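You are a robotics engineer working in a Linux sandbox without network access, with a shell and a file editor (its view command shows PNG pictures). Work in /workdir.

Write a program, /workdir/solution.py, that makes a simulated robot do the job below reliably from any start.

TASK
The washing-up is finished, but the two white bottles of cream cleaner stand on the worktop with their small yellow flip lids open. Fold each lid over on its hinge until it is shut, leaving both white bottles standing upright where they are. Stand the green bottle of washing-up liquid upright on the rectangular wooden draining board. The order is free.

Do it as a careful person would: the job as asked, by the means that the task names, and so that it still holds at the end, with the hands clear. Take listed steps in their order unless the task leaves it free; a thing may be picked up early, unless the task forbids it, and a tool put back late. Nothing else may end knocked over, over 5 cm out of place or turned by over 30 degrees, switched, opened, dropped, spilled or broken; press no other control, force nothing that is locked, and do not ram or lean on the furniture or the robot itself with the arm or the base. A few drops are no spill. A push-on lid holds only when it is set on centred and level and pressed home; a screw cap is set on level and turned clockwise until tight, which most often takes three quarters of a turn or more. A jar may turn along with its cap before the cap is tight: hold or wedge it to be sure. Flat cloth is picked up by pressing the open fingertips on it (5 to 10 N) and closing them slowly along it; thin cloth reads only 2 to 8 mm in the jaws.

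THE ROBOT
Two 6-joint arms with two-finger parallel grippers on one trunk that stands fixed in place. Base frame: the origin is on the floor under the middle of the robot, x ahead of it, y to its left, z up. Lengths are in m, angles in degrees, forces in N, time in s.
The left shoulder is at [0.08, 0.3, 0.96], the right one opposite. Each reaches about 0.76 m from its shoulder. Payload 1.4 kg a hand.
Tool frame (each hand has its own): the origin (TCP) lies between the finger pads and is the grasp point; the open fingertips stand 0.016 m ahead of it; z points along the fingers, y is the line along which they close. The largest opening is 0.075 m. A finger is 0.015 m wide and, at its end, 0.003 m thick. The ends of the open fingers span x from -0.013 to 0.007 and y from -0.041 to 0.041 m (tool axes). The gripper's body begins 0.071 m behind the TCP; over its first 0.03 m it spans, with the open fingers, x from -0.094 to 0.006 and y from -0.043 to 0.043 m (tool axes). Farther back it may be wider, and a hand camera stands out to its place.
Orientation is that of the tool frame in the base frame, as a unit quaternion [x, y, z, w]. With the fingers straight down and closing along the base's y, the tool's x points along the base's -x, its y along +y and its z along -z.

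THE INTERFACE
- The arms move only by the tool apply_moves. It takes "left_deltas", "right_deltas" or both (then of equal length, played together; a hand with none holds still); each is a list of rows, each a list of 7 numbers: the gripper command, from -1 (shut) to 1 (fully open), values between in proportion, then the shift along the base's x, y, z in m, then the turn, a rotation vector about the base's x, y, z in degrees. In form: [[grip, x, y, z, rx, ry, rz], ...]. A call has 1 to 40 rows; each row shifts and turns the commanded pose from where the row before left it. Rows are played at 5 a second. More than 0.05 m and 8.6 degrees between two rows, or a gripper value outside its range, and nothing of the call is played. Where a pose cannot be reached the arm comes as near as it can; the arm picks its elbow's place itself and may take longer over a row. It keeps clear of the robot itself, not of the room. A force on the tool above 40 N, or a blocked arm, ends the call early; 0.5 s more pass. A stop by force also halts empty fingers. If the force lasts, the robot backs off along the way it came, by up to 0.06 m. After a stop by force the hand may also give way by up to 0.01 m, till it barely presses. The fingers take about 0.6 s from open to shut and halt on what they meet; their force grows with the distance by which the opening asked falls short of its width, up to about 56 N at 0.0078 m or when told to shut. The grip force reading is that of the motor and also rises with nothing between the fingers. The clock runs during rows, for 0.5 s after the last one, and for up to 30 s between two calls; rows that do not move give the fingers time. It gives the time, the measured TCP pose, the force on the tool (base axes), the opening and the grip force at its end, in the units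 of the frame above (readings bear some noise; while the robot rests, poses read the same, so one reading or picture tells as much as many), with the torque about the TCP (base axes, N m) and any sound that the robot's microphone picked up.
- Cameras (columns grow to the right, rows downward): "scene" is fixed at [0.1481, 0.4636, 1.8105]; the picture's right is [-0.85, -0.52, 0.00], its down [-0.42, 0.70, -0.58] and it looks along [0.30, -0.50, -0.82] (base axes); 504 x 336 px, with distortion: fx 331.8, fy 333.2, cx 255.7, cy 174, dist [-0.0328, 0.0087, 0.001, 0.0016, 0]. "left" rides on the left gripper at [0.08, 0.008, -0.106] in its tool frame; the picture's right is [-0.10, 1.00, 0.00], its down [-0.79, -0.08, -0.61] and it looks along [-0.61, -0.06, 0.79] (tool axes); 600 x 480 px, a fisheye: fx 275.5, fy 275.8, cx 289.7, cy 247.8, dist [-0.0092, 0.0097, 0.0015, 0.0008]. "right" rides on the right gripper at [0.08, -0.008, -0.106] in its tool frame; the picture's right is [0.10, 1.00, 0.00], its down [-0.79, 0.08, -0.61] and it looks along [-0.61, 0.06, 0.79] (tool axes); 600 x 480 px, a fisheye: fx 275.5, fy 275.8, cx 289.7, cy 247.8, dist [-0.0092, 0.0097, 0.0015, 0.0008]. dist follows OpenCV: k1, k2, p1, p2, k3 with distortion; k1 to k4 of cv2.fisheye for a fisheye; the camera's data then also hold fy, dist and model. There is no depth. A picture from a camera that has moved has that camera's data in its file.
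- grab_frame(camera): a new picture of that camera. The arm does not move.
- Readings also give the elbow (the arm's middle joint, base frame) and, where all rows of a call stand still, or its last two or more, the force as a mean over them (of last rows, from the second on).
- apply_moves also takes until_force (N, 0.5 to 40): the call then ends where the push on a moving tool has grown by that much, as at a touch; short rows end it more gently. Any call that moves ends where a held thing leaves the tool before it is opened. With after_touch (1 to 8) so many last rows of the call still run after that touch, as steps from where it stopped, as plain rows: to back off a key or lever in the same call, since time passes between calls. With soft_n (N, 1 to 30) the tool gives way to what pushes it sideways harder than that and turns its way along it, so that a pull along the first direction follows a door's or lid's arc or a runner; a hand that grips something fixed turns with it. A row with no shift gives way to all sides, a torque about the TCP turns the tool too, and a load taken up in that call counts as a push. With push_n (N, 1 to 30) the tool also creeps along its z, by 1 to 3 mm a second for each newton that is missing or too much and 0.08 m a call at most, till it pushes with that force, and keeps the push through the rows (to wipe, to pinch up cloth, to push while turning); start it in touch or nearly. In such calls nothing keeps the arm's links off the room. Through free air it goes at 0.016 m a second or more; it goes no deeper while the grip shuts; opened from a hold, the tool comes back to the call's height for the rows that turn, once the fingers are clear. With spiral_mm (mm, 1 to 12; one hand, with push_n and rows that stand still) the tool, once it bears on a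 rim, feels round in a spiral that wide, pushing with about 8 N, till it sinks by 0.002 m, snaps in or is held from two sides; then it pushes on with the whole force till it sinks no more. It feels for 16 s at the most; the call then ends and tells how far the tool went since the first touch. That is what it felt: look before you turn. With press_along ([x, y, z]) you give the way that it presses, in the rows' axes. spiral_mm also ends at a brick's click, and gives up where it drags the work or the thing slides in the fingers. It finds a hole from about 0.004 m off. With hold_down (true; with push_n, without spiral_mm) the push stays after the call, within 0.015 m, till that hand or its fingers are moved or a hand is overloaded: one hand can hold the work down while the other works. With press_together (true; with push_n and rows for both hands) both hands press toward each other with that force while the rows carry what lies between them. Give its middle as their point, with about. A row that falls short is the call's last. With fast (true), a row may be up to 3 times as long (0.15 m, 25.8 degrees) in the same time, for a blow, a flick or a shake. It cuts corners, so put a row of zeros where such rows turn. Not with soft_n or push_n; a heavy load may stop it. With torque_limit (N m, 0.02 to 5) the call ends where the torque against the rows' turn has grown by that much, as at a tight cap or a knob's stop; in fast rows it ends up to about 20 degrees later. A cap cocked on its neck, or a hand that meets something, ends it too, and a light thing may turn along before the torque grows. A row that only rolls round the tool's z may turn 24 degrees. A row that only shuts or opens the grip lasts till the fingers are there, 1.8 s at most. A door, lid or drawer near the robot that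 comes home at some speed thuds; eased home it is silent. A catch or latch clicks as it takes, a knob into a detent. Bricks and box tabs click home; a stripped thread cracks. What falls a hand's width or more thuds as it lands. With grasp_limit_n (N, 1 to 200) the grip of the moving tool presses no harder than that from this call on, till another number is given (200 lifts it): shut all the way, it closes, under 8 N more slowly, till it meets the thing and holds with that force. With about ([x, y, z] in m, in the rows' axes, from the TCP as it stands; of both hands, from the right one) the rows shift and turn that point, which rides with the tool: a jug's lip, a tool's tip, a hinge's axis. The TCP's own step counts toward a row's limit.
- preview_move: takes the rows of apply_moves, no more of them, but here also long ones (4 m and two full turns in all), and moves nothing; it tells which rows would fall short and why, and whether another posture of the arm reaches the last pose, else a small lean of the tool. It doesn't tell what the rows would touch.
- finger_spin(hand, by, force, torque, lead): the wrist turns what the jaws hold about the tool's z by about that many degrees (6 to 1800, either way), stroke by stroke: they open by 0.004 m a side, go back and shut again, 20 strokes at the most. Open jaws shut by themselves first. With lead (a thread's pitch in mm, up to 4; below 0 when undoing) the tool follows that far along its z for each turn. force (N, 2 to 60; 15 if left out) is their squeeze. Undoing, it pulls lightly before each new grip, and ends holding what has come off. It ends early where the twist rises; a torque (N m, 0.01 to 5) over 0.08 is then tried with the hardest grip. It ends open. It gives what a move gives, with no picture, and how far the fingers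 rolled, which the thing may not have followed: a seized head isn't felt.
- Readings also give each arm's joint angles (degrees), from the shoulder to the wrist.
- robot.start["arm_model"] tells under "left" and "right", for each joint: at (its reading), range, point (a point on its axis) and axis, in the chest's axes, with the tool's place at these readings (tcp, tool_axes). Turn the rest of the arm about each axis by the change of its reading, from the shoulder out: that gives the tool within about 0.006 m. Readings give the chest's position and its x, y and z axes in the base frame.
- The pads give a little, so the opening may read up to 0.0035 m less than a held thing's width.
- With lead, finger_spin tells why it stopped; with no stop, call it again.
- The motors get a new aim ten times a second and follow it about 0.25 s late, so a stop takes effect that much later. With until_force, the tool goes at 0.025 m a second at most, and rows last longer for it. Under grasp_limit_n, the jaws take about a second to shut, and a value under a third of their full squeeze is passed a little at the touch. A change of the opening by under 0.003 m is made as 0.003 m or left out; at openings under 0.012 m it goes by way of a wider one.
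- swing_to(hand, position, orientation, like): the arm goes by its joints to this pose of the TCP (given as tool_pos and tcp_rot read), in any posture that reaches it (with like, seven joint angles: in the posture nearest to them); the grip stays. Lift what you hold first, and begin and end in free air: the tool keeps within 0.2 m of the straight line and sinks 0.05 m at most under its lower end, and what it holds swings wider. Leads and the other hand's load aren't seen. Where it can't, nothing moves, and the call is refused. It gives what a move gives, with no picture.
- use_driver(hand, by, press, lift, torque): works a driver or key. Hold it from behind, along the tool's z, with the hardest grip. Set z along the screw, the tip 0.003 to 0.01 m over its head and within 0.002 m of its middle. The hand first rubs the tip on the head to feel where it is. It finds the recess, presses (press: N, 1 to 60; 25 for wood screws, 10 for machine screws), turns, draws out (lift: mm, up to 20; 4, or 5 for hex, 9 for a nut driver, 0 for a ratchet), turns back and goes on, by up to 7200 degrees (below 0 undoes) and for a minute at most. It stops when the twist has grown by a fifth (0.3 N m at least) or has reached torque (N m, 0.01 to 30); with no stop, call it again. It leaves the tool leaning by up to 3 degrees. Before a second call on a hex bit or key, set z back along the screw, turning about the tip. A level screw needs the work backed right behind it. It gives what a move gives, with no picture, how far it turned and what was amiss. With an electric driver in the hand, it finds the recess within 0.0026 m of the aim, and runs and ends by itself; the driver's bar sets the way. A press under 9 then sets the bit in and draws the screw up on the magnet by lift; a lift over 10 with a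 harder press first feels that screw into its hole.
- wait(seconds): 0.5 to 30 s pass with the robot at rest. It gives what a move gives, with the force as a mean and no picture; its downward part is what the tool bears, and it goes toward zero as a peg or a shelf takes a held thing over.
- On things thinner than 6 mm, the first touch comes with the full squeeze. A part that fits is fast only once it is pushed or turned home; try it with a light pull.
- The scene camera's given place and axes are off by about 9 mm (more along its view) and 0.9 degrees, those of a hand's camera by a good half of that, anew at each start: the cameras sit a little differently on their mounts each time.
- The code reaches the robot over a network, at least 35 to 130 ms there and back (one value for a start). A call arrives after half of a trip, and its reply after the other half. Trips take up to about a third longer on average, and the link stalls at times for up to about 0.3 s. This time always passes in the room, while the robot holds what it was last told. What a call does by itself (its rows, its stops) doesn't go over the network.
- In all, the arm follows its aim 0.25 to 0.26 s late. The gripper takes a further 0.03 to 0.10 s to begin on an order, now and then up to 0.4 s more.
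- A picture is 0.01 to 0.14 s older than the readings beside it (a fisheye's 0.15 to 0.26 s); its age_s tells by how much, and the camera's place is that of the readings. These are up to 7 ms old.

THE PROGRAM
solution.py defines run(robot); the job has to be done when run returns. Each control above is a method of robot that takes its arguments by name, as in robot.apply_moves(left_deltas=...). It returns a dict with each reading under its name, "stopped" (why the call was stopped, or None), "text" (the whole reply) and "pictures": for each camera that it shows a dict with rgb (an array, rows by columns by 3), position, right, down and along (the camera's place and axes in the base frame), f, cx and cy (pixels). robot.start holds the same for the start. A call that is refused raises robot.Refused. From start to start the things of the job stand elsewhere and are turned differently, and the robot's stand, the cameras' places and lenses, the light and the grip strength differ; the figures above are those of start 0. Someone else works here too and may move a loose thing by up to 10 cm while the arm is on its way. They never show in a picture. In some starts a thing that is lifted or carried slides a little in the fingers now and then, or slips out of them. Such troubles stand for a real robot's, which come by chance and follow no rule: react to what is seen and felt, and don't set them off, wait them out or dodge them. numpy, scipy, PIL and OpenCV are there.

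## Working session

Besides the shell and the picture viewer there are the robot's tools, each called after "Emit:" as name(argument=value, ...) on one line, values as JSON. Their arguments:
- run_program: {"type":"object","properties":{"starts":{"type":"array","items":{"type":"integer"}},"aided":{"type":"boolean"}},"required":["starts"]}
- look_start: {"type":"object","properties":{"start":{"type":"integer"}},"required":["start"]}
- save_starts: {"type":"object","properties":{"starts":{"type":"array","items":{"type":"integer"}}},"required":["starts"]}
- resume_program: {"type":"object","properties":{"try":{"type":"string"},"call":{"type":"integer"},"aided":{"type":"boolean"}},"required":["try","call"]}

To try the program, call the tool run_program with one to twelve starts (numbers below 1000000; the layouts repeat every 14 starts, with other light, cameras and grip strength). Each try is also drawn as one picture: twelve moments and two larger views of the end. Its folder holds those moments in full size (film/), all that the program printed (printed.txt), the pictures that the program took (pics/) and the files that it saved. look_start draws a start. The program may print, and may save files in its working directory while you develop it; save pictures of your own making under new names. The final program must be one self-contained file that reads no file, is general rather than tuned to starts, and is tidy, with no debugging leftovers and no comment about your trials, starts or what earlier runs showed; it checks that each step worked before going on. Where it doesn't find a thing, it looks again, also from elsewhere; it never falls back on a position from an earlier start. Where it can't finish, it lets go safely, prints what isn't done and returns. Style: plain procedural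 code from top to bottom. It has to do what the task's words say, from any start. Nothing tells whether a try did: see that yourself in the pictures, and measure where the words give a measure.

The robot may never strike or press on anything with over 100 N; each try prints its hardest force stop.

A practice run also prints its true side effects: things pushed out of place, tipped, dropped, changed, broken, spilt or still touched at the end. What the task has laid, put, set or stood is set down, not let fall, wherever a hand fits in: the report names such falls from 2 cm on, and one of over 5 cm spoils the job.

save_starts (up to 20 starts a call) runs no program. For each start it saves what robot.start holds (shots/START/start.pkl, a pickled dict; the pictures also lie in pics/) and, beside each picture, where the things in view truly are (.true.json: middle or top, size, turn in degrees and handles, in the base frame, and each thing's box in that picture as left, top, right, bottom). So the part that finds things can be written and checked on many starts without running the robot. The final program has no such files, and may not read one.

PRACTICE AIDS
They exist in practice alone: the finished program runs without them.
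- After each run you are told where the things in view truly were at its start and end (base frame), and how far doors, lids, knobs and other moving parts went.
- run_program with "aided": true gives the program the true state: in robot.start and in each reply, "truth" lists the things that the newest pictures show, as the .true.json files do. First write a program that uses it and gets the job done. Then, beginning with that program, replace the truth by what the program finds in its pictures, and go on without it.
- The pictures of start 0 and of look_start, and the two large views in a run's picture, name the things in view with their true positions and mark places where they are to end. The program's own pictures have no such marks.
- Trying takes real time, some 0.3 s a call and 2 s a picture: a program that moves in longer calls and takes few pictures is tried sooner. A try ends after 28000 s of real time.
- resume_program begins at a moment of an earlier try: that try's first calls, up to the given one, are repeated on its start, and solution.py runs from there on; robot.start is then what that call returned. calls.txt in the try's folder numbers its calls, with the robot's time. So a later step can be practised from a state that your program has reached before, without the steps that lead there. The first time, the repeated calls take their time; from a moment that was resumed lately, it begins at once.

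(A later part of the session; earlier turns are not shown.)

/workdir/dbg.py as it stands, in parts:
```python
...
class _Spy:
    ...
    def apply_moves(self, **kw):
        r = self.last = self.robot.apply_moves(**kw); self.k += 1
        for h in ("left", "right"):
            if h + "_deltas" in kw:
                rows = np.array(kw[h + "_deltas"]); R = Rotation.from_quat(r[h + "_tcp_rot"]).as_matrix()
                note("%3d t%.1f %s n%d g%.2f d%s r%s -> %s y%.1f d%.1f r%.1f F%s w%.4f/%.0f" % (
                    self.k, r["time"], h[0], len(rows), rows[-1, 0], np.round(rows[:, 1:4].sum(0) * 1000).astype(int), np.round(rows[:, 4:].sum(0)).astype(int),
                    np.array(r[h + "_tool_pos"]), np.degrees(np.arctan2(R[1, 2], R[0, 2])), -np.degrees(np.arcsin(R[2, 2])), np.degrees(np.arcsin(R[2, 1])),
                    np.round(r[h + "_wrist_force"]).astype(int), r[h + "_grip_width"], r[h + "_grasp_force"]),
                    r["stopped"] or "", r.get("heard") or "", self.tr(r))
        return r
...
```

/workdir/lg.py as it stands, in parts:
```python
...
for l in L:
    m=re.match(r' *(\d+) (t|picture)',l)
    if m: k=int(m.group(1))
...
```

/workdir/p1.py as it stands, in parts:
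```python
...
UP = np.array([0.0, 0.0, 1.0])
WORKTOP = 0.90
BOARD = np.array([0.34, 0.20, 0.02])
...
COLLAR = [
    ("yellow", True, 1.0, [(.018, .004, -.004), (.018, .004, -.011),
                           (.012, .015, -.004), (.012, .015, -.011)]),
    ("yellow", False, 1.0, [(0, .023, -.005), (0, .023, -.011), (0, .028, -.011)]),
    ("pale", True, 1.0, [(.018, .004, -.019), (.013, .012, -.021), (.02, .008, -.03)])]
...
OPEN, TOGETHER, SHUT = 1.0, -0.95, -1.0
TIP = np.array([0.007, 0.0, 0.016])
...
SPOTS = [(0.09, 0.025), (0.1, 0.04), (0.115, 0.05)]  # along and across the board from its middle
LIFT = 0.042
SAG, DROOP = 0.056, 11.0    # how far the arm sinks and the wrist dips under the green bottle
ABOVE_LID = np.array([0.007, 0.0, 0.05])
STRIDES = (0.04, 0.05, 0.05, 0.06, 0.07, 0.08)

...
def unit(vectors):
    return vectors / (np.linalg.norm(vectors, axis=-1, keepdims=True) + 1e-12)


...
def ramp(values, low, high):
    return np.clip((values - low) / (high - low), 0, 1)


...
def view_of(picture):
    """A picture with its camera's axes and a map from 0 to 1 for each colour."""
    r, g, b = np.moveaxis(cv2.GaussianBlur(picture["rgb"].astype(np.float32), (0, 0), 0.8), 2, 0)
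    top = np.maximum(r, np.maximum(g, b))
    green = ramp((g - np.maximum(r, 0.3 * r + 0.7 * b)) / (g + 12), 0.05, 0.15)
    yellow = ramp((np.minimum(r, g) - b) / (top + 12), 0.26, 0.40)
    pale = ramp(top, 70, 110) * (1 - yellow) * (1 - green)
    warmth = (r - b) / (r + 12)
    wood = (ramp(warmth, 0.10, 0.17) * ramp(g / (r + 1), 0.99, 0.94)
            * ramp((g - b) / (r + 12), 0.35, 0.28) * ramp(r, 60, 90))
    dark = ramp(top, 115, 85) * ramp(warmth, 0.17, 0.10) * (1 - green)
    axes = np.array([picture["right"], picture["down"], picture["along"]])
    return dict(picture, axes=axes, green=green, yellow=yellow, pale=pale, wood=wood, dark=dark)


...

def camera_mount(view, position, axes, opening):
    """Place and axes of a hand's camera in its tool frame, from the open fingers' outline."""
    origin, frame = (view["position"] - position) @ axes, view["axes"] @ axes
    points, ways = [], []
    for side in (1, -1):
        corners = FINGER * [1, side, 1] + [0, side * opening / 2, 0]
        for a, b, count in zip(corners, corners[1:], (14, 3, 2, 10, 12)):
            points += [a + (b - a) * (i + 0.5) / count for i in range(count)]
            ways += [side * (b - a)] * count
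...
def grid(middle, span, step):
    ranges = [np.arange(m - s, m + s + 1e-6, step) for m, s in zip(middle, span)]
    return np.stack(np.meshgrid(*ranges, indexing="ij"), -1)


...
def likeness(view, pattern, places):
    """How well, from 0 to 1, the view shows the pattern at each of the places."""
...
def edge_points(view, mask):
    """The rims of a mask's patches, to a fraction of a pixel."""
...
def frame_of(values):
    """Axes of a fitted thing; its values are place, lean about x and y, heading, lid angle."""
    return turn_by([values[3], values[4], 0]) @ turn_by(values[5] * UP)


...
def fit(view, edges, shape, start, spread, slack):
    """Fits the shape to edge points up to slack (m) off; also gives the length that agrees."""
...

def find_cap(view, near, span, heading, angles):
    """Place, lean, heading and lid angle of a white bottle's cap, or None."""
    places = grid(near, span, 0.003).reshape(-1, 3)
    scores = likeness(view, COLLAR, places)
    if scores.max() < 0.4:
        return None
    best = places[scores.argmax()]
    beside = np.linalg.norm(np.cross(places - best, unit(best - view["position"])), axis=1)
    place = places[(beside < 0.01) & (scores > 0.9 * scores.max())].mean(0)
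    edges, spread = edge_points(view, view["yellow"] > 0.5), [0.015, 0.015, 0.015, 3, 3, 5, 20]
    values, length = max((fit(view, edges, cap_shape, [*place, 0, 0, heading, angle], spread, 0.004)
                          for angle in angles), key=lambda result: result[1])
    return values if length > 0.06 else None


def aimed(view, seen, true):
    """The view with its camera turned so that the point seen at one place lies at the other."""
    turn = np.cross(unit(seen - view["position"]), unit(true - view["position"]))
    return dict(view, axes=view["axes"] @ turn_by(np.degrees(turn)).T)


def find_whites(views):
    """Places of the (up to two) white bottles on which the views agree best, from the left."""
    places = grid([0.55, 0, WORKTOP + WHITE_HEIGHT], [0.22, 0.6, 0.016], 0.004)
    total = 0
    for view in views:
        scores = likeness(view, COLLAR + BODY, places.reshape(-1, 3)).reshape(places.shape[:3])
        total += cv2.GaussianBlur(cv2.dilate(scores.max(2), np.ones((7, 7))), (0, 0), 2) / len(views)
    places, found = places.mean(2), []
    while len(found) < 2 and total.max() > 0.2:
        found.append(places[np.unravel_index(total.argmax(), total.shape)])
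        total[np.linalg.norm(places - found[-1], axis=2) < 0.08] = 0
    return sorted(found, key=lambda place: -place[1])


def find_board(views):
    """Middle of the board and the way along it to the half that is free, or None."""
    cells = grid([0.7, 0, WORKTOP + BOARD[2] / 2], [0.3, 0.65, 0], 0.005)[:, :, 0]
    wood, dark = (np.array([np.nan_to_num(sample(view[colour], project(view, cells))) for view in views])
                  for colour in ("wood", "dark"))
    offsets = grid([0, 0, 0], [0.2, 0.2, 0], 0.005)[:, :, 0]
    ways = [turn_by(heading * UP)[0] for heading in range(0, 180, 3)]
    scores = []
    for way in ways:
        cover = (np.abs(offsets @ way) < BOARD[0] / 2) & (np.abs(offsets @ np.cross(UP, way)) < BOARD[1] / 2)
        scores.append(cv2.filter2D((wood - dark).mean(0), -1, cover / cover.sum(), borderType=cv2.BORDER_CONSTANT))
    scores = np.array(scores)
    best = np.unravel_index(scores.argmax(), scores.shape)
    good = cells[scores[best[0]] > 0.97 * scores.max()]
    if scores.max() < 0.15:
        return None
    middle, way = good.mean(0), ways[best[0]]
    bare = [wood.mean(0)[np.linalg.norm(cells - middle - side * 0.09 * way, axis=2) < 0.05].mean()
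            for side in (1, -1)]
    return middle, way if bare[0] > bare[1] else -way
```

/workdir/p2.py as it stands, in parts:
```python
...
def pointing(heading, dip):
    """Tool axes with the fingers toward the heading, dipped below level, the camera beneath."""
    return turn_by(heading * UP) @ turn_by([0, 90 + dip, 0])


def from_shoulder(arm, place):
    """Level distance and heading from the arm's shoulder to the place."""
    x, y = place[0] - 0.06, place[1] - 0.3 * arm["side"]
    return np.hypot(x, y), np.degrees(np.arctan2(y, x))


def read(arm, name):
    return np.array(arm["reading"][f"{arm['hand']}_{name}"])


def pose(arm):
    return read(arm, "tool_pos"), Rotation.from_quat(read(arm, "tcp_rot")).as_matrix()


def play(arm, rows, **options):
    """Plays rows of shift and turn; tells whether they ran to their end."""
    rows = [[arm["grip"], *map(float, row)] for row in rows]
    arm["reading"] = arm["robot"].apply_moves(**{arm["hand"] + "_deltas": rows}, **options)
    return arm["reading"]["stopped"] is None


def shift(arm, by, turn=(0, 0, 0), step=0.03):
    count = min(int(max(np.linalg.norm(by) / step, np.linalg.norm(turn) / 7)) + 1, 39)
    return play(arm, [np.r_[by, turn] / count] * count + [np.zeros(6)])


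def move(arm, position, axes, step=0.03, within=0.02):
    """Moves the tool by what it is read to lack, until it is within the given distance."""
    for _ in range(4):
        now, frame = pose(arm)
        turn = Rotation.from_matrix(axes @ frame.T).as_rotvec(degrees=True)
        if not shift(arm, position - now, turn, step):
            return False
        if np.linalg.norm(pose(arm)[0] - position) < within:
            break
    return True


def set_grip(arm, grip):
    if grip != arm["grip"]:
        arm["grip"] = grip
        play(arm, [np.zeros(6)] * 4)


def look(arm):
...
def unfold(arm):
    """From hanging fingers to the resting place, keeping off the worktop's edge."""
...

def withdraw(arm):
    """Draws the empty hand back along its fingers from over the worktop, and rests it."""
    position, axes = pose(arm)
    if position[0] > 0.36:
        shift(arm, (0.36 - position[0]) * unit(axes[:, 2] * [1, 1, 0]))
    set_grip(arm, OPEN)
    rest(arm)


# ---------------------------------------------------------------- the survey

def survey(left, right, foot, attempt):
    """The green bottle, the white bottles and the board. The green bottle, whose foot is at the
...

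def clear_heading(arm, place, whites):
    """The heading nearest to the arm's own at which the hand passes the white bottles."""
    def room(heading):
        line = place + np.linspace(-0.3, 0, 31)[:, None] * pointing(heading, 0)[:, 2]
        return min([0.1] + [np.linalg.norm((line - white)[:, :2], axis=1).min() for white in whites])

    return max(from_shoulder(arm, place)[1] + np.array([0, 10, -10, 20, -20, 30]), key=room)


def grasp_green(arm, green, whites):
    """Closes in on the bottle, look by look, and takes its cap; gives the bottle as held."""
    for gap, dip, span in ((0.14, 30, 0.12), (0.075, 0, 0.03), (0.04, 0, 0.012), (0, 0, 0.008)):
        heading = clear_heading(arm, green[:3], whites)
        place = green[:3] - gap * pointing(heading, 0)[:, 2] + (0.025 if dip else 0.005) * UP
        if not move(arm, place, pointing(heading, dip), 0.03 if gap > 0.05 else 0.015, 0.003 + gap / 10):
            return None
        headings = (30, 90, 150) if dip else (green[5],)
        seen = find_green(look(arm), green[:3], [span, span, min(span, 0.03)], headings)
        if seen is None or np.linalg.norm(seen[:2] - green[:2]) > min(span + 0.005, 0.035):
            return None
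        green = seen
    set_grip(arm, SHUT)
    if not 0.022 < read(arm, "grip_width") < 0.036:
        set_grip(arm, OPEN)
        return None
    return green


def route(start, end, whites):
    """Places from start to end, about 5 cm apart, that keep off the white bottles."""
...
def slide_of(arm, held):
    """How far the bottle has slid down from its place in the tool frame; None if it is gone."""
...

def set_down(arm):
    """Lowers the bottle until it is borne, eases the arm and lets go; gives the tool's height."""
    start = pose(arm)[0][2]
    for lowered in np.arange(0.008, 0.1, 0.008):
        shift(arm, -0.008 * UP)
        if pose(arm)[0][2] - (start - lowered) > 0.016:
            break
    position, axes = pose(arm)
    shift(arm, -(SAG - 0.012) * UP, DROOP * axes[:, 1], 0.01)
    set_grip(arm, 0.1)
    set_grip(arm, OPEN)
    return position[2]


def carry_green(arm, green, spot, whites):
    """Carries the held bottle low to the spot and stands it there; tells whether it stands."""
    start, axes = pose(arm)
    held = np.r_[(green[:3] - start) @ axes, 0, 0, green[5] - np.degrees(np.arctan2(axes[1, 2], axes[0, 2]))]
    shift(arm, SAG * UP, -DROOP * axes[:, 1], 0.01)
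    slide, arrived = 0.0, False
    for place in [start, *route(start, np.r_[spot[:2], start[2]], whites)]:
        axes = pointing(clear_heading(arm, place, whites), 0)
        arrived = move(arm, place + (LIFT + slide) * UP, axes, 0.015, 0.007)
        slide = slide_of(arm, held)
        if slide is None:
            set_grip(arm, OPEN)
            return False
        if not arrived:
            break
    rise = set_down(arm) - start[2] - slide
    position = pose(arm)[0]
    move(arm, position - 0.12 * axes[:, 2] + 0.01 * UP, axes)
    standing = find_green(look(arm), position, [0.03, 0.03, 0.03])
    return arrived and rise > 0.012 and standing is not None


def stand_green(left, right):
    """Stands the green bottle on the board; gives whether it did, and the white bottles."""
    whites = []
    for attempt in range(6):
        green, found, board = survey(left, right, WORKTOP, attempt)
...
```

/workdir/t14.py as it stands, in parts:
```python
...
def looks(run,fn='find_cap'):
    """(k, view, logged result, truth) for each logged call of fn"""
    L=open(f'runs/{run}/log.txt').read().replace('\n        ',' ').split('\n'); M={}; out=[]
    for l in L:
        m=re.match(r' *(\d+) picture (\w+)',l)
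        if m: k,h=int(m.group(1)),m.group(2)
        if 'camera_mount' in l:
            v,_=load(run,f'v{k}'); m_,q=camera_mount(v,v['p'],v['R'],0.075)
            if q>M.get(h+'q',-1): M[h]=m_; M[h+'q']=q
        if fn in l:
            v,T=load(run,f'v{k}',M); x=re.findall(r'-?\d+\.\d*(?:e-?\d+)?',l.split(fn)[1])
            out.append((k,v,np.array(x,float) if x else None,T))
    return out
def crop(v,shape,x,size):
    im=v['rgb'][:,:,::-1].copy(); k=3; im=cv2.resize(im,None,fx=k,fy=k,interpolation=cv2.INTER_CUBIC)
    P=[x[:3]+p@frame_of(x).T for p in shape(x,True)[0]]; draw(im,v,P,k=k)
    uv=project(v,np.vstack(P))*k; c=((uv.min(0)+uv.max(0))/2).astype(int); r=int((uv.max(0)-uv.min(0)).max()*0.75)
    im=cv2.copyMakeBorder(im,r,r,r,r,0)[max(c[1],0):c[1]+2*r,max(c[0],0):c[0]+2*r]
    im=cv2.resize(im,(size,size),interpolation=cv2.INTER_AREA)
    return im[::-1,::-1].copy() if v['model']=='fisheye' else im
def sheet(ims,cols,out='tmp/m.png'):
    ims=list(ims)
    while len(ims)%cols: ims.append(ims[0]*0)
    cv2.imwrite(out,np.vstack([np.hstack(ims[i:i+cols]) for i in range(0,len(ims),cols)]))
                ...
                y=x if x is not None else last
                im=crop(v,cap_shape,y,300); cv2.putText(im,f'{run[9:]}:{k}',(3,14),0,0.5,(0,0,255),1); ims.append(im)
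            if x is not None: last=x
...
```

View /workdir/tmp/m.png

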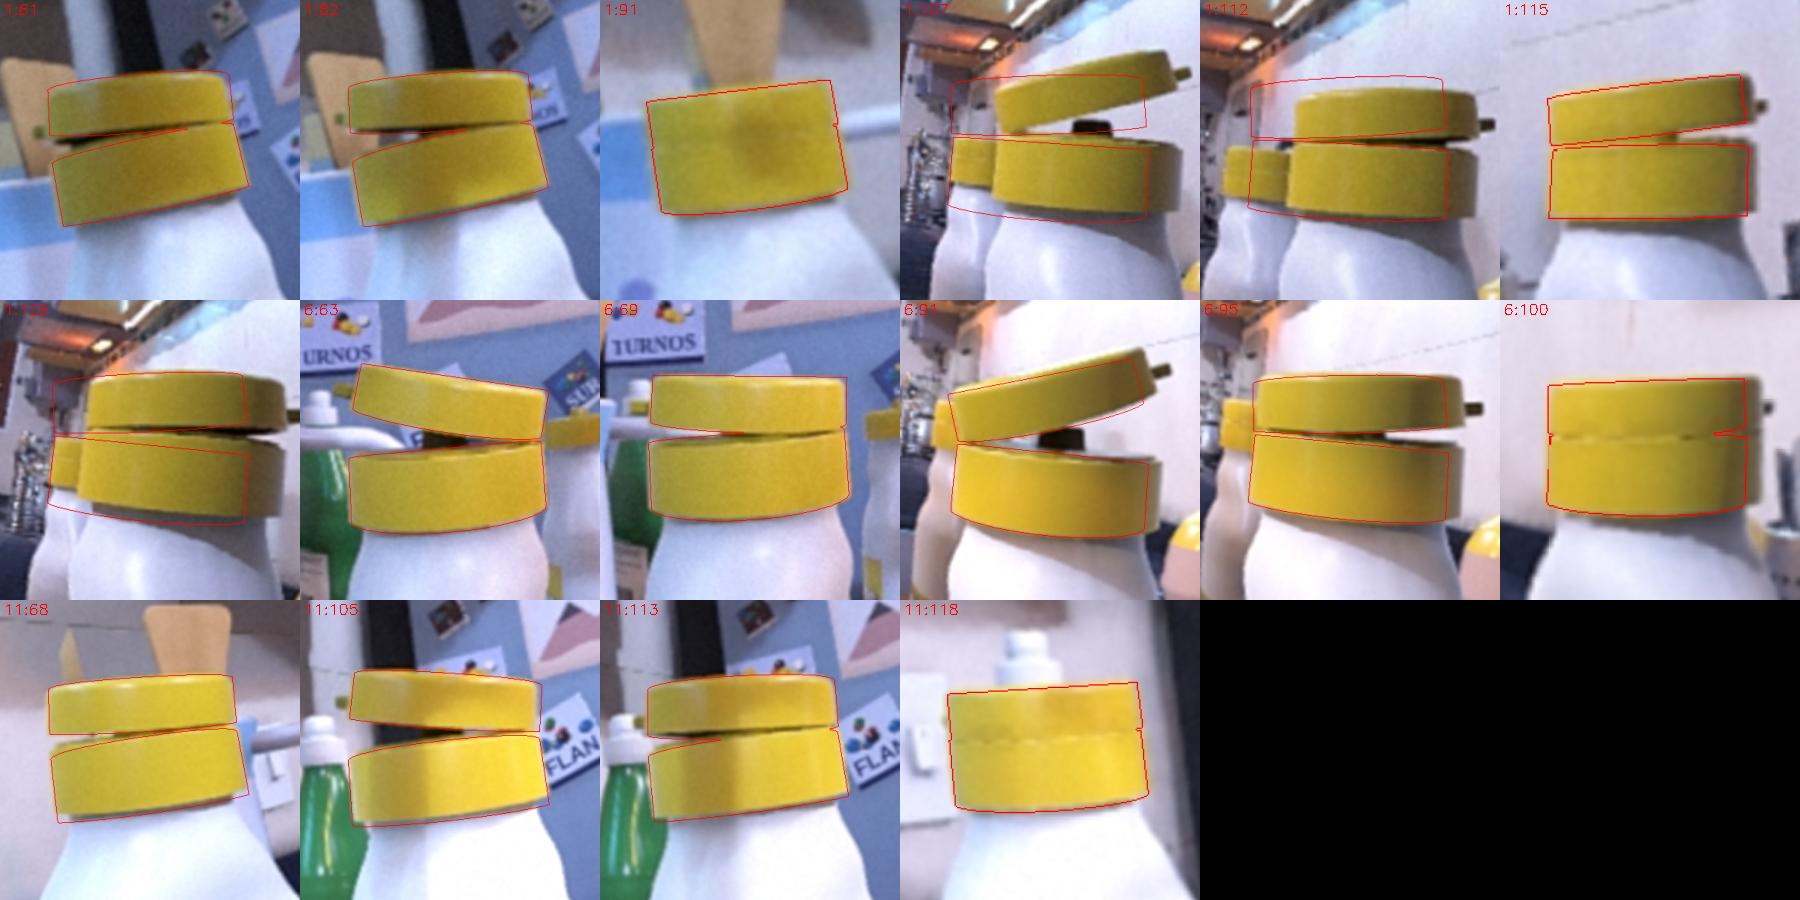

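```bash
cd /workdir && python3 - <<'EOF'
s=open('p1.py').read()
s=s.replace("""    yellow = ramp((np.minimum(r, g) - b) / (top + 12), 0.26, 0.40)
""","""    yellowish = (np.minimum(r, g) - b) / (top + 12)
    yellow = ramp(yellowish, 0.26, 0.40)
""")
s=s.replace("""    return dict(picture, axes=axes, green=green, yellow=yellow, pale=pale, wood=wood, dark=dark)
""","""    return dict(picture, axes=axes, green=green, yellowish=yellowish, yellow=yellow, pale=pale,
                wood=wood, dark=dark)
""")
i=s.index("def find_cap("); j=s.index("def aimed(")
s=s[:i]+'''def find_cap(view, near, span, heading, angles):
    """Place, lean, heading and lid angle of a white bottle's cap, or None."""
    places = grid(near, span, 0.003).reshape(-1, 3)
    scores = likeness(view, COLLAR, places)
    if scores.max() < 0.4:
        return None
    best = places[scores.argmax()]
    beside = np.linalg.norm(np.cross(places - best, unit(best - view["position"])), axis=1)
    place = places[(beside < 0.01) & (scores > 0.9 * scores.max())].mean(0)
    starts = [place, near] if np.linalg.norm(place - near) < 0.02 else [place]
    edges = np.vstack([edge_points(view, view["yellowish"] > level) for level in (0.33, 0.16)])
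    spread = [0.015, 0.015, 0.015, 3, 3, 5, 20]
    values, length = max((fit(view, edges, cap_shape, [*start, 0, 0, heading, angle], spread, slack)
                          for start in starts for angle in angles for slack in (0.004, 0.0015)),
                         key=lambda result: result[1])
    return values if length > 0.1 else None


'''+s[j:]
open('p1.py','w').write(s)
EOF
cat > t15.py <<'EOF'
from t14 import *
import p1
_fit=p1.fit; LEN=[]
def fit2(*a):
    r=_fit(*a); LEN.append(r[1]); return r
p1.fit=fit2
ims=[]
for run in sys.argv[1:]:
    last=None
    for k,v,x,T in looks(run):
        lids=[t for t in T if 'flip lid' in t['name']]
        ref=x if x is not None else last
        lid=min(lids,key=lambda t:np.linalg.norm(np.array(t['pivot'])-ref[:3])); C=np.array(lid['pivot'])+[0.02,0,-0.002]
        front=v['R'][2,2]<-0.3; dist=np.linalg.norm(v['position']-ref[:3])
        near=C if front else last[:3]; sp=0.1 if front else 0.035 if dist>0.15 else 0.015
        LEN.clear(); t=time.time(); y=find_cap(v,near,[sp,sp,min(sp,0.04)],0,(5,60,120))
        print(run[9:],k,'F' if front else 'S' if dist>0.15 else 'C',None if y is None else '%s %s lid %.1f/%.1f len %.2f'%(np.round((y[:3]-C)*1000,1),np.round(y[3:6],1),y[6],lid['now'],max(LEN)),'%.1fs'%(time.time()-t))
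        if y is not None: last=y
EOF
python3 t15.py 015_start1 015_start6 015_start11
```

```text
1 50 F [  4.2   3.3 -38.5] [0.8 3.6 0.8] lid 114.4/120.0 len 0.29 0.2s
1 52 S [ 12.3  -1.8 -25.1] [-0.7  3.8 -0.8] lid 116.6/120.0 len 0.35 0.3s
1 61 C [ 10.8  -0.2 -18. ] [ 0.5  5.3 -4.4] lid 6.2/7.0 len 0.21 0.5s
1 68 C [  9.9   0.6 -19.1] [ 3.   6.  -7.9] lid 6.5/5.2 len 0.20 0.5s
1 72 C [  9.8  -0.9 -17.8] [-0.1  4.8 -2.5] lid 4.1/5.3 len 0.20 0.6s
1 76 C [  9.7   0.1 -19.3] [ 3.1  6.1 -5.8] lid 6.4/5.3 len 0.19 0.5s
1 82 C [  9.8   1.2 -18.9] [  2.5   5.9 -11.5] lid 11.2/10.9 len 0.23 0.6s
1 86 C [ 10.    1.2 -18.5] [ 0.8  5.3 -2.7] lid 4.7/5.3 len 0.19 0.6s
1 91 S [  9.5  -1.6 -24.3] [-2.4  3.2 -3.1] lid -0.2/-0.0 len 0.21 0.4s
1 96 F [  4.    3.  -12.7] [-1.4  1.7  3.7] lid 120.5/120.0 len 0.30 0.2s
1 98 S [ 6.  -3.4 -3.3] [-0.3 -3.2  1.8] lid 117.8/120.0 len 0.31 0.3s
1 107 C [ 7.3 -6.1 -5.4] [-5.7 -0.6 14.7] lid 20.9/19.6 len 0.26 0.6s
1 112 S [ 8.7 -0.6 -6.1] [-2.6 -0.9  1. ] lid 6.6/5.2 len 0.19 0.5s
1 115 S [ 5.2 -4.4 -4.4] [-1.8 -1.9  6.5] lid 5.6/5.2 len 0.22 0.5s
1 120 F [  2.3   1.4 -12.7] [-2.   1.8  0.5] lid 4.6/5.2 len 0.20 0.2s
1 123 S [ 7.1 -2.5 -4.9] [-3.6 -1.8 -0.8] lid 4.4/5.2 len 0.21 0.3s
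1 126 C [ 8.8  1.3 -5.9] [-3.4 -0.2 -1.4] lid 8.2/5.2 len 0.19 0.6s
1 131 C [ 9.7 -1.1 -5.6] [-2.7 -0.3 -1.8] lid 7.2/5.2 len 0.19 0.6s
1 138 C [ 9.  -1.2 -7.2] [-2.2 -1.   1.3] lid 6.2/5.2 len 0.19 0.5s
1 143 C [ 7.8 -2.6 -4.4] [-1.6 -2.   1.7] lid 5.5/5.2 len 0.19 0.5s
1 148 C [ 7.4 -3.4 -4.3] [-0.8 -2.4  0.5] lid 5.3/5.2 len 0.19 0.5s
1 153 C [ 6.4 -3.  -4.8] [-1.6 -1.9  4.6] lid 5.8/5.2 len 0.20 0.5s
1 159 S [ 7.9 -1.6 -4.2] [-1.7 -0.6  5.1] lid 6.4/5.2 len 0.22 0.3s
6 52 F [ 1.3 -2.8 19.1] [-0.9 -1.9 -0.4] lid 122.0/120.0 len 0.29 0.2s
6 54 S [ 2.1 -0.7 11.3] [3.5 0.3 1.7] lid 123.3/120.0 len 0.33 0.5s
6 63 C [ 0.  -2.2  8.9] [-0.4 -3.3 -1.5] lid 14.8/14.9 len 0.29 0.4s
6 69 C [ 0.  -2.2  9.6] [-1.6 -3.8  1.5] lid 5.5/5.3 len 0.29 0.4s
6 74 S [-0.4  2.9 12.8] [ 0.2 -2.4 -1.5] lid -0.7/-0.0 len 0.22 0.4s
6 79 F [-0.2  8.1  8.1] [-0.2 -0.2  2.7] lid 120.5/120.0 len 0.30 0.2s
6 81 S [-0.3  1.3  8.5] [-2.2 -1.2  1.2] lid 121.7/120.0 len 0.31 0.3s
6 91 C [-0.4 -1.7  5. ] [-1.8 -3.5  2.9] lid 19.3/21.0 len 0.27 0.4s
6 95 C [-0.6 -2.4  4. ] [-3.  -3.6  7.7] lid 5.9/5.2 len 0.17 0.5s
6 100 S [ 5.3 11.4  7.6] [ 0.8 -1.9  2.4] lid 3.0/-0.0 len 0.20 0.2s
11 51 F [  2.6  -2.7 -11.2] [ 0.4  2.2 -1. ] lid 118.7/120.0 len 0.29 0.4s
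11 53 S [ 1.5 -0.6 -7.4] [-0.   0.5 -1. ] lid 116.9/120.0 len 0.32 0.5s
11 62 C [ 2.7  0.4 -5.8] [ 1.2  2.7 -1.8] lid 11.3/12.2 len 0.24 0.5s
11 68 C [ 2.5  1.2 -7.3] [ 2.   6.4 -8.1] lid 10.3/5.1 len 0.23 0.5s
11 73 S [ 1.3 -0.9 -5.9] [-2.3 -3.  -0.9] lid -1.1/-0.0 len 0.23 0.4s
11 78 F [  1.3  -0.7 -11.4] [ 1.5  3.4 -1.6] lid 120.1/120.0 len 0.32 0.2s
11 81 S [ 1.7  1.8 -6.3] [-0.1  0.3 -0.6] lid 118.8/120.0 len 0.36 0.3s
11 89 C [ 1.3  4.4 -6.3] [  5.    1.7 -13.5] lid 14.6/13.6 len 0.24 0.5s
11 93 C [ 0.9  4.4 -6.1] [ 3.2  0.6 -5.3] lid 6.0/5.3 len 0.21 0.5s
11 97 C [ 1.6  3.8 -5.7] [ 2.2  1.2 -0.7] lid 5.7/5.3 len 0.20 0.5s
11 101 C [ 1.5  4.4 -6.2] [ 2.9  0.9 -5.2] lid 5.8/5.3 len 0.20 0.5s
11 105 C [ 1.   5.3 -5.9] [  5.1   1.3 -13.4] lid 13.2/12.9 len 0.23 0.5s
11 113 C [ 1.5  3.8 -5.8] [ 2.1  1.3 -4.4] lid 5.9/5.3 len 0.21 0.5s
11 118 S [ 1.   2.1 -6.3] [-0.5  0.5 -1.1] lid -0.5/-0.0 len 0.24 0.3s
```

```bash
cd /workdir && cat > t16.py <<'EOF'
from t14 import *
ims=[];ims2=[]
for run,ks in (('015_start1',(107,112,126)),('015_start6',(95,100)),('015_start11',(68,))):
    last=None
    for k,v,x,T in looks(run):
        if k in ks:
            y=find_cap(v,last[:3],[.015]*3,0,(5,60,120))
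            im=crop(v,cap_shape,y,300); cv2.putText(im,f'{run[9:]}:{k}',(3,14),0,0.5,(0,0,255),1); ims.append(im)
            g=np.clip(v['yellowish']*400+60,0,255).astype(np.uint8); rgb=np.dstack([g]*3)
            for lv,c in((0.33,(0,255,0)),(0.16,(0,0,255))):
                for e in edge_points(v,v['yellowish']>lv): rgb[int(round(e[1]))%480,int(round(e[0]))%600]=c
            ims2.append(crop(dict(v,rgb=rgb),cap_shape,y,300))
        if x is not None and k not in (107,): last=x
sheet(ims+ims2,6)
EOF
python3 t16.py
```

```text
(no output)
```

View /workdir/tmp/m.png

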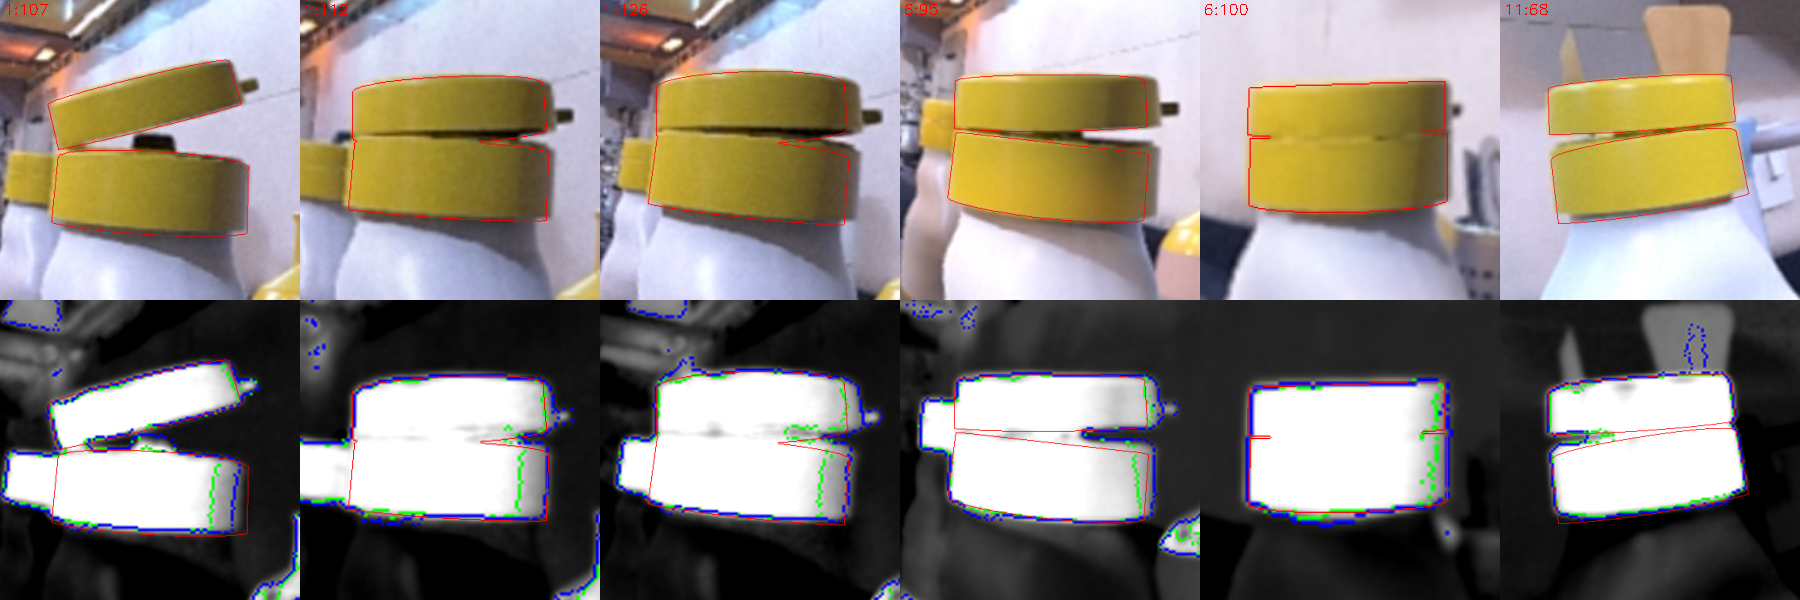

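```bash
cd /workdir && python3 - <<'EOF'
s=open('p2.py').read()
s=s.replace('''    arm["reading"] = arm["robot"].apply_moves(**{arm["hand"] + "_deltas": rows}, **options)
    return arm["reading"]["stopped"] is None
''','''    arm["reading"] = arm["robot"].apply_moves(**{arm["hand"] + "_deltas": rows}, **options)
    arm["clicked"] |= "click" in str(arm["reading"].get("heard"))
    return arm["reading"]["stopped"] is None
''')
s=s.replace("        if np.linalg.norm(pose(arm)[0] - position) < within:","        if np.linalg.norm((pose(arm)[0] - position) * [1, 1, 0.7]) < within:")
i=s.index("def withdraw(arm):"); j=s.index("# ---------------------------------------------------------------- the survey")
s=s[:i]+'''def clear_heading(wanted, place, whites):
    """The heading nearest to the wanted one at which a hand at the place clears these bottles."""
    def room(heading):
        line = place[:3] + np.linspace(-0.3, 0, 31)[:, None] * pointing(heading, 0)[:, 2]
        return min([0.095] + [np.linalg.norm((line - white)[:, :2], axis=1).min() for white in whites])

    return max(wanted + np.array([0, 10, -10, 20, -20, 30, -30]), key=room)


'''+s[j:]
i=s.index("def clear_heading(arm, place, whites):"); j=s.index("def grasp_green(")
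s=s[:i]+s[j:]
s=s.replace("clear_heading(arm, green[:3], whites)","clear_heading(from_shoulder(arm, green)[1], green, whites)")
i=s.index("def set_down(arm):")
s=s[:i]+'''def set_down(arm):
    """Lowers the bottle until it is borne, eases the arm and lets go."""
    start = pose(arm)[0][2]
    for lowered in np.arange(0.008, 0.1, 0.008):
        shift(arm, -0.008 * UP)
        if pose(arm)[0][2] - (start - lowered) > 0.016:
            break
    shift(arm, -(SAG - 0.012) * UP, DROOP * pose(arm)[1][:, 1], 0.01)
    set_grip(arm, 0.1)


def carry_green(arm, green, spot, whites):
    """Carries the held bottle low to the spot and stands it there; tells whether it got there."""
    start, axes = pose(arm)
    held = np.r_[(green[:3] - start) @ axes, 0, 0, green[5] - np.degrees(np.arctan2(axes[1, 2], axes[0, 2]))]
    shift(arm, SAG * UP, -DROOP * axes[:, 1], 0.01)
    slide, arrived = 0.0, False
    for place in [start, *route(start, np.r_[spot[:2], start[2]], whites)]:
        axes = pointing(clear_heading(from_shoulder(arm, place)[1], place, whites), 0)
        arrived = move(arm, place + (LIFT + slide) * UP, axes, 0.015, 0.006)
        slide = slide_of(arm, held)
        if slide is None:
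            return False
        if not arrived:
            break
    set_down(arm)
    return arrived


def let_go(arm):
    """Opens the hand, draws it back along its fingers and rests it."""
    set_grip(arm, OPEN)
    position, axes = pose(arm)
    shift(arm, -np.clip(position[0] - 0.34, 0.05, 0.4) * unit(axes[:, 2] * [1, 1, 0]))
    rest(arm)


def stand_green(left, right):
    """Stands the green bottle on the board; gives whether it stands there, and the white bottles."""
    foot, misses, whites = WORKTOP, 0, []
    for attempt in range(8):
        green, found, board = survey(left, right, foot, misses)
        whites = max(found, whites, key=len)
        if green is None or board is None or (len(whites) < 2 and misses < 2):
            misses += 1
            continue
        middle, along = board
        nearer = np.cross(UP, along) * -np.sign(np.cross(UP, along)[0])
        if np.all(np.abs(np.array([along, nearer]) @ (green[:3] - middle)) < BOARD[:2] / 2 - 0.025):
            return True, whites
        spot = min((middle + a * along + b * nearer for a, b in SPOTS),
                   key=lambda place: max(from_shoulder(right, place)[0], 0.69))
        green = grasp_green(right, green, whites)
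        if green is not None and carry_green(right, green, spot, whites):
            foot = WORKTOP + BOARD[2]
        let_go(right)
    return False, whites


# ---------------------------------------------------------------- the lids

def tip_to(arm, cap, offset, axes, step=0.03, within=0.02):
    """Brings the shut fingers' tip to an offset from the cap, given in the cap's own axes."""
    return move(arm, cap[:3] + frame_of(cap) @ offset - axes @ TIP, axes, step, within)


def look_at_cap(arm, cap, span):
    return find_cap(look(arm), cap[:3], [span, span, min(span, 0.045)], cap[5], (5, 60, 120))


def fold_lid(arm, cap, axes):
    """Pushes the open lid from behind over its hinge, until it lies on its catch."""
    return (tip_to(arm, cap, [-0.065, 0, 0.022], axes, within=0.004)
            and tip_to(arm, cap, [-0.02, 0, 0.026], axes, 0.005)
            and tip_to(arm, cap, [0.006, 0, 0.022], axes, 0.005, 0.004)
            and tip_to(arm, cap, [0.008, 0, 0.01], axes, 0.005))


def snap_lid(arm, cap, axes):
    """Snaps the folded lid into its catch by a short push from above, brisker each time."""
    for stroke in STROKES:
        tip_to(arm, cap, ABOVE_LID, axes, within=0.008)
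        if arm["clicked"]:
            return
        seen = look_at_cap(arm, cap, 0.012)
        if seen is None or not 1.5 < seen[6] < 45 or np.linalg.norm(seen[:2] - cap[:2]) > 0.015:
            return
        cap = np.r_[seen[:3], cap[3:]]
        if tip_to(arm, cap, ABOVE_LID, axes, within=0.003):
            down = np.r_[-stroke * UP, 0, 0, 0]
            play(arm, [down, 0 * down, -down], fast=True)


def shut_lid(arm, place, others):
    """Shuts the lid of the white bottle near the place; tells whether it is shut."""
    heading = clear_heading(from_shoulder(arm, place)[1], place, others)
    move(arm, place - 0.15 * pointing(heading, 0)[:, 2] + 0.05 * UP, pointing(heading, 28))
    cap = look_at_cap(arm, np.r_[place, 0, 0, 0], 0.06)
    if cap is None:
        return False

    # With the hand side-on, the wrist gives way least under a downward push.
    axes = pointing(clear_heading(from_shoulder(arm, cap)[1] - 40 * arm["side"], cap, others), 8)
    beside = np.array([-0.055, 0, 0.035]) - 0.05 * axes[:, 2]
    tip_to(arm, cap, beside, axes, within=0.006)
    cap = look_at_cap(arm, cap, 0.035)
    if cap is None:
        return False
    set_grip(arm, TOGETHER)
    arm["clicked"] = False
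    if cap[6] < 30 or fold_lid(arm, cap, axes):
        snap_lid(arm, cap, axes)
    tip_to(arm, cap, ABOVE_LID, axes)
    tip_to(arm, cap, beside + 0.01 * UP, axes)
    cap = look_at_cap(arm, cap, 0.02)
    return cap is not None and cap[6] < (8 if arm["clicked"] else 1.5)


def shut_lids(left, right, whites, standing):
    """Shuts the left lid, then the right one; gives the names of those that stay open."""
    still_open = []
    for index, name in enumerate(("left", "right")):
        for attempt in range(4):
            if attempt or len(whites) < 2:
                found = survey(left, right, WORKTOP + standing * BOARD[2], attempt)[1]
                whites = max(found, whites, key=len)
                rest(right)
            if index >= len(whites):
                continue
            place, others = whites[index], whites[:index] + whites[index + 1:]
            arm = right if index and standing and from_shoulder(right, place)[0] < 0.6 else left
            shut = shut_lid(arm, place, others)
            rest(arm)
            set_grip(arm, OPEN)
            if shut:
                break
        else:
            still_open.append(name)
    return still_open


def run(robot):
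    left, right = (dict(robot=robot, hand=hand, side=side, reading=robot.start, grip=OPEN,
                        mount_share=-1, clicked=False) for hand, side in (("left", 1), ("right", -1)))
    unfold(right)
    unfold(left)
    standing, whites = stand_green(left, right)
    rest(right)
    if not standing:
        print("Not done: the green bottle does not stand on the draining board.")
    for name in shut_lids(left, right, whites, standing):
        print(f"Not done: the lid of the {name} white bottle is not shut.")
'''
open('p2.py','w').write(s)
s=open('p1.py').read()
s=s.replace("ABOVE_LID = np.array([0.007, 0.0, 0.05])","ABOVE_LID = np.array([0.009, 0.0, 0.05])").replace("STRIDES = (0.04, 0.05, 0.05, 0.06, 0.07, 0.08)","STROKES = (0.06, 0.075, 0.09, 0.105, 0.12, 0.135, 0.149)")
open('p1.py','w').write(s)
s=open('dbg.py').read()
s=s.replace('np.round(rows[:, 1:4].sum(0) * 1000)','np.round((rows[0, 1:4] if kw.get("fast") else rows[:, 1:4].sum(0)) * 1000)').replace('r["stopped"] or "", r.get("heard") or ""','"TAP" if kw.get("fast") else "", r["stopped"] or "", r.get("heard") or ""')
open('dbg.py','w').write(s)
EOF
cat > sm.py <<'EOF'
import sys,re,glob,numpy as np
# sm.py NNN : one line per try
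for d in sorted(glob.glob(f'runs/{sys.argv[1]}_start*'),key=lambda d:int(d.split('start')[1])):
    L=open(d+'/log.txt').read().replace('\n        ',' ').split('\n'); ev=[]; lastG=None; lastL={}
    for l in L:
        m=re.match(r' *(\d+) (t|picture)',l)
        if m: k=int(m.group(1))
        if 'find_board' in l: ev.append('S' if 'None' not in l else 'S-noboard')
        if 'find_whites' in l and l.count('array')<2: ev.append('whites%d'%l.count('array'))
        if 'find_cap None' in l: ev.append(f'{k}:nocap')
        if 'find_green None' in l: ev.append(f'{k}:nog')
        if 'camera_mount' in l and float(l.split()[-1])<0.88: ev.append('mount%.2f'%float(l.split()[-1]))
        m=re.match(r' *\d+ t\S+ (\w) n\d+ g(\S+) d\[(.*?)\].* w(\S+)/\S+(.*?)( L[12] .*| G .*)?$',l)
        if m:
            rest=m.group(5).strip()
            if 'TAP' in rest: ev.append(m.group(1)+m.group(3).split()[-1]+('!' if 'click' in rest else '')); rest=rest.replace('TAP','').replace('click','').strip()
            if rest: ev.append(f'{k}:[{rest[:50]}]')
            if m.group(2)=='-1.00':
                w=float(m.group(4))
                if lastG is None or abs(w-lastG)>0.002: ev.append('w%.0f'%(w*1000))
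                lastG=w
            else: lastG=None
    print(d[5:],' '.join(ev),'|',open(d+'/printed.txt').read().strip()[-200:])
EOF
cat p1.py p2.py dbg.py > solution.py && python3 -c "import solution" && rm -f log.txt
```

```text
(no output)
```

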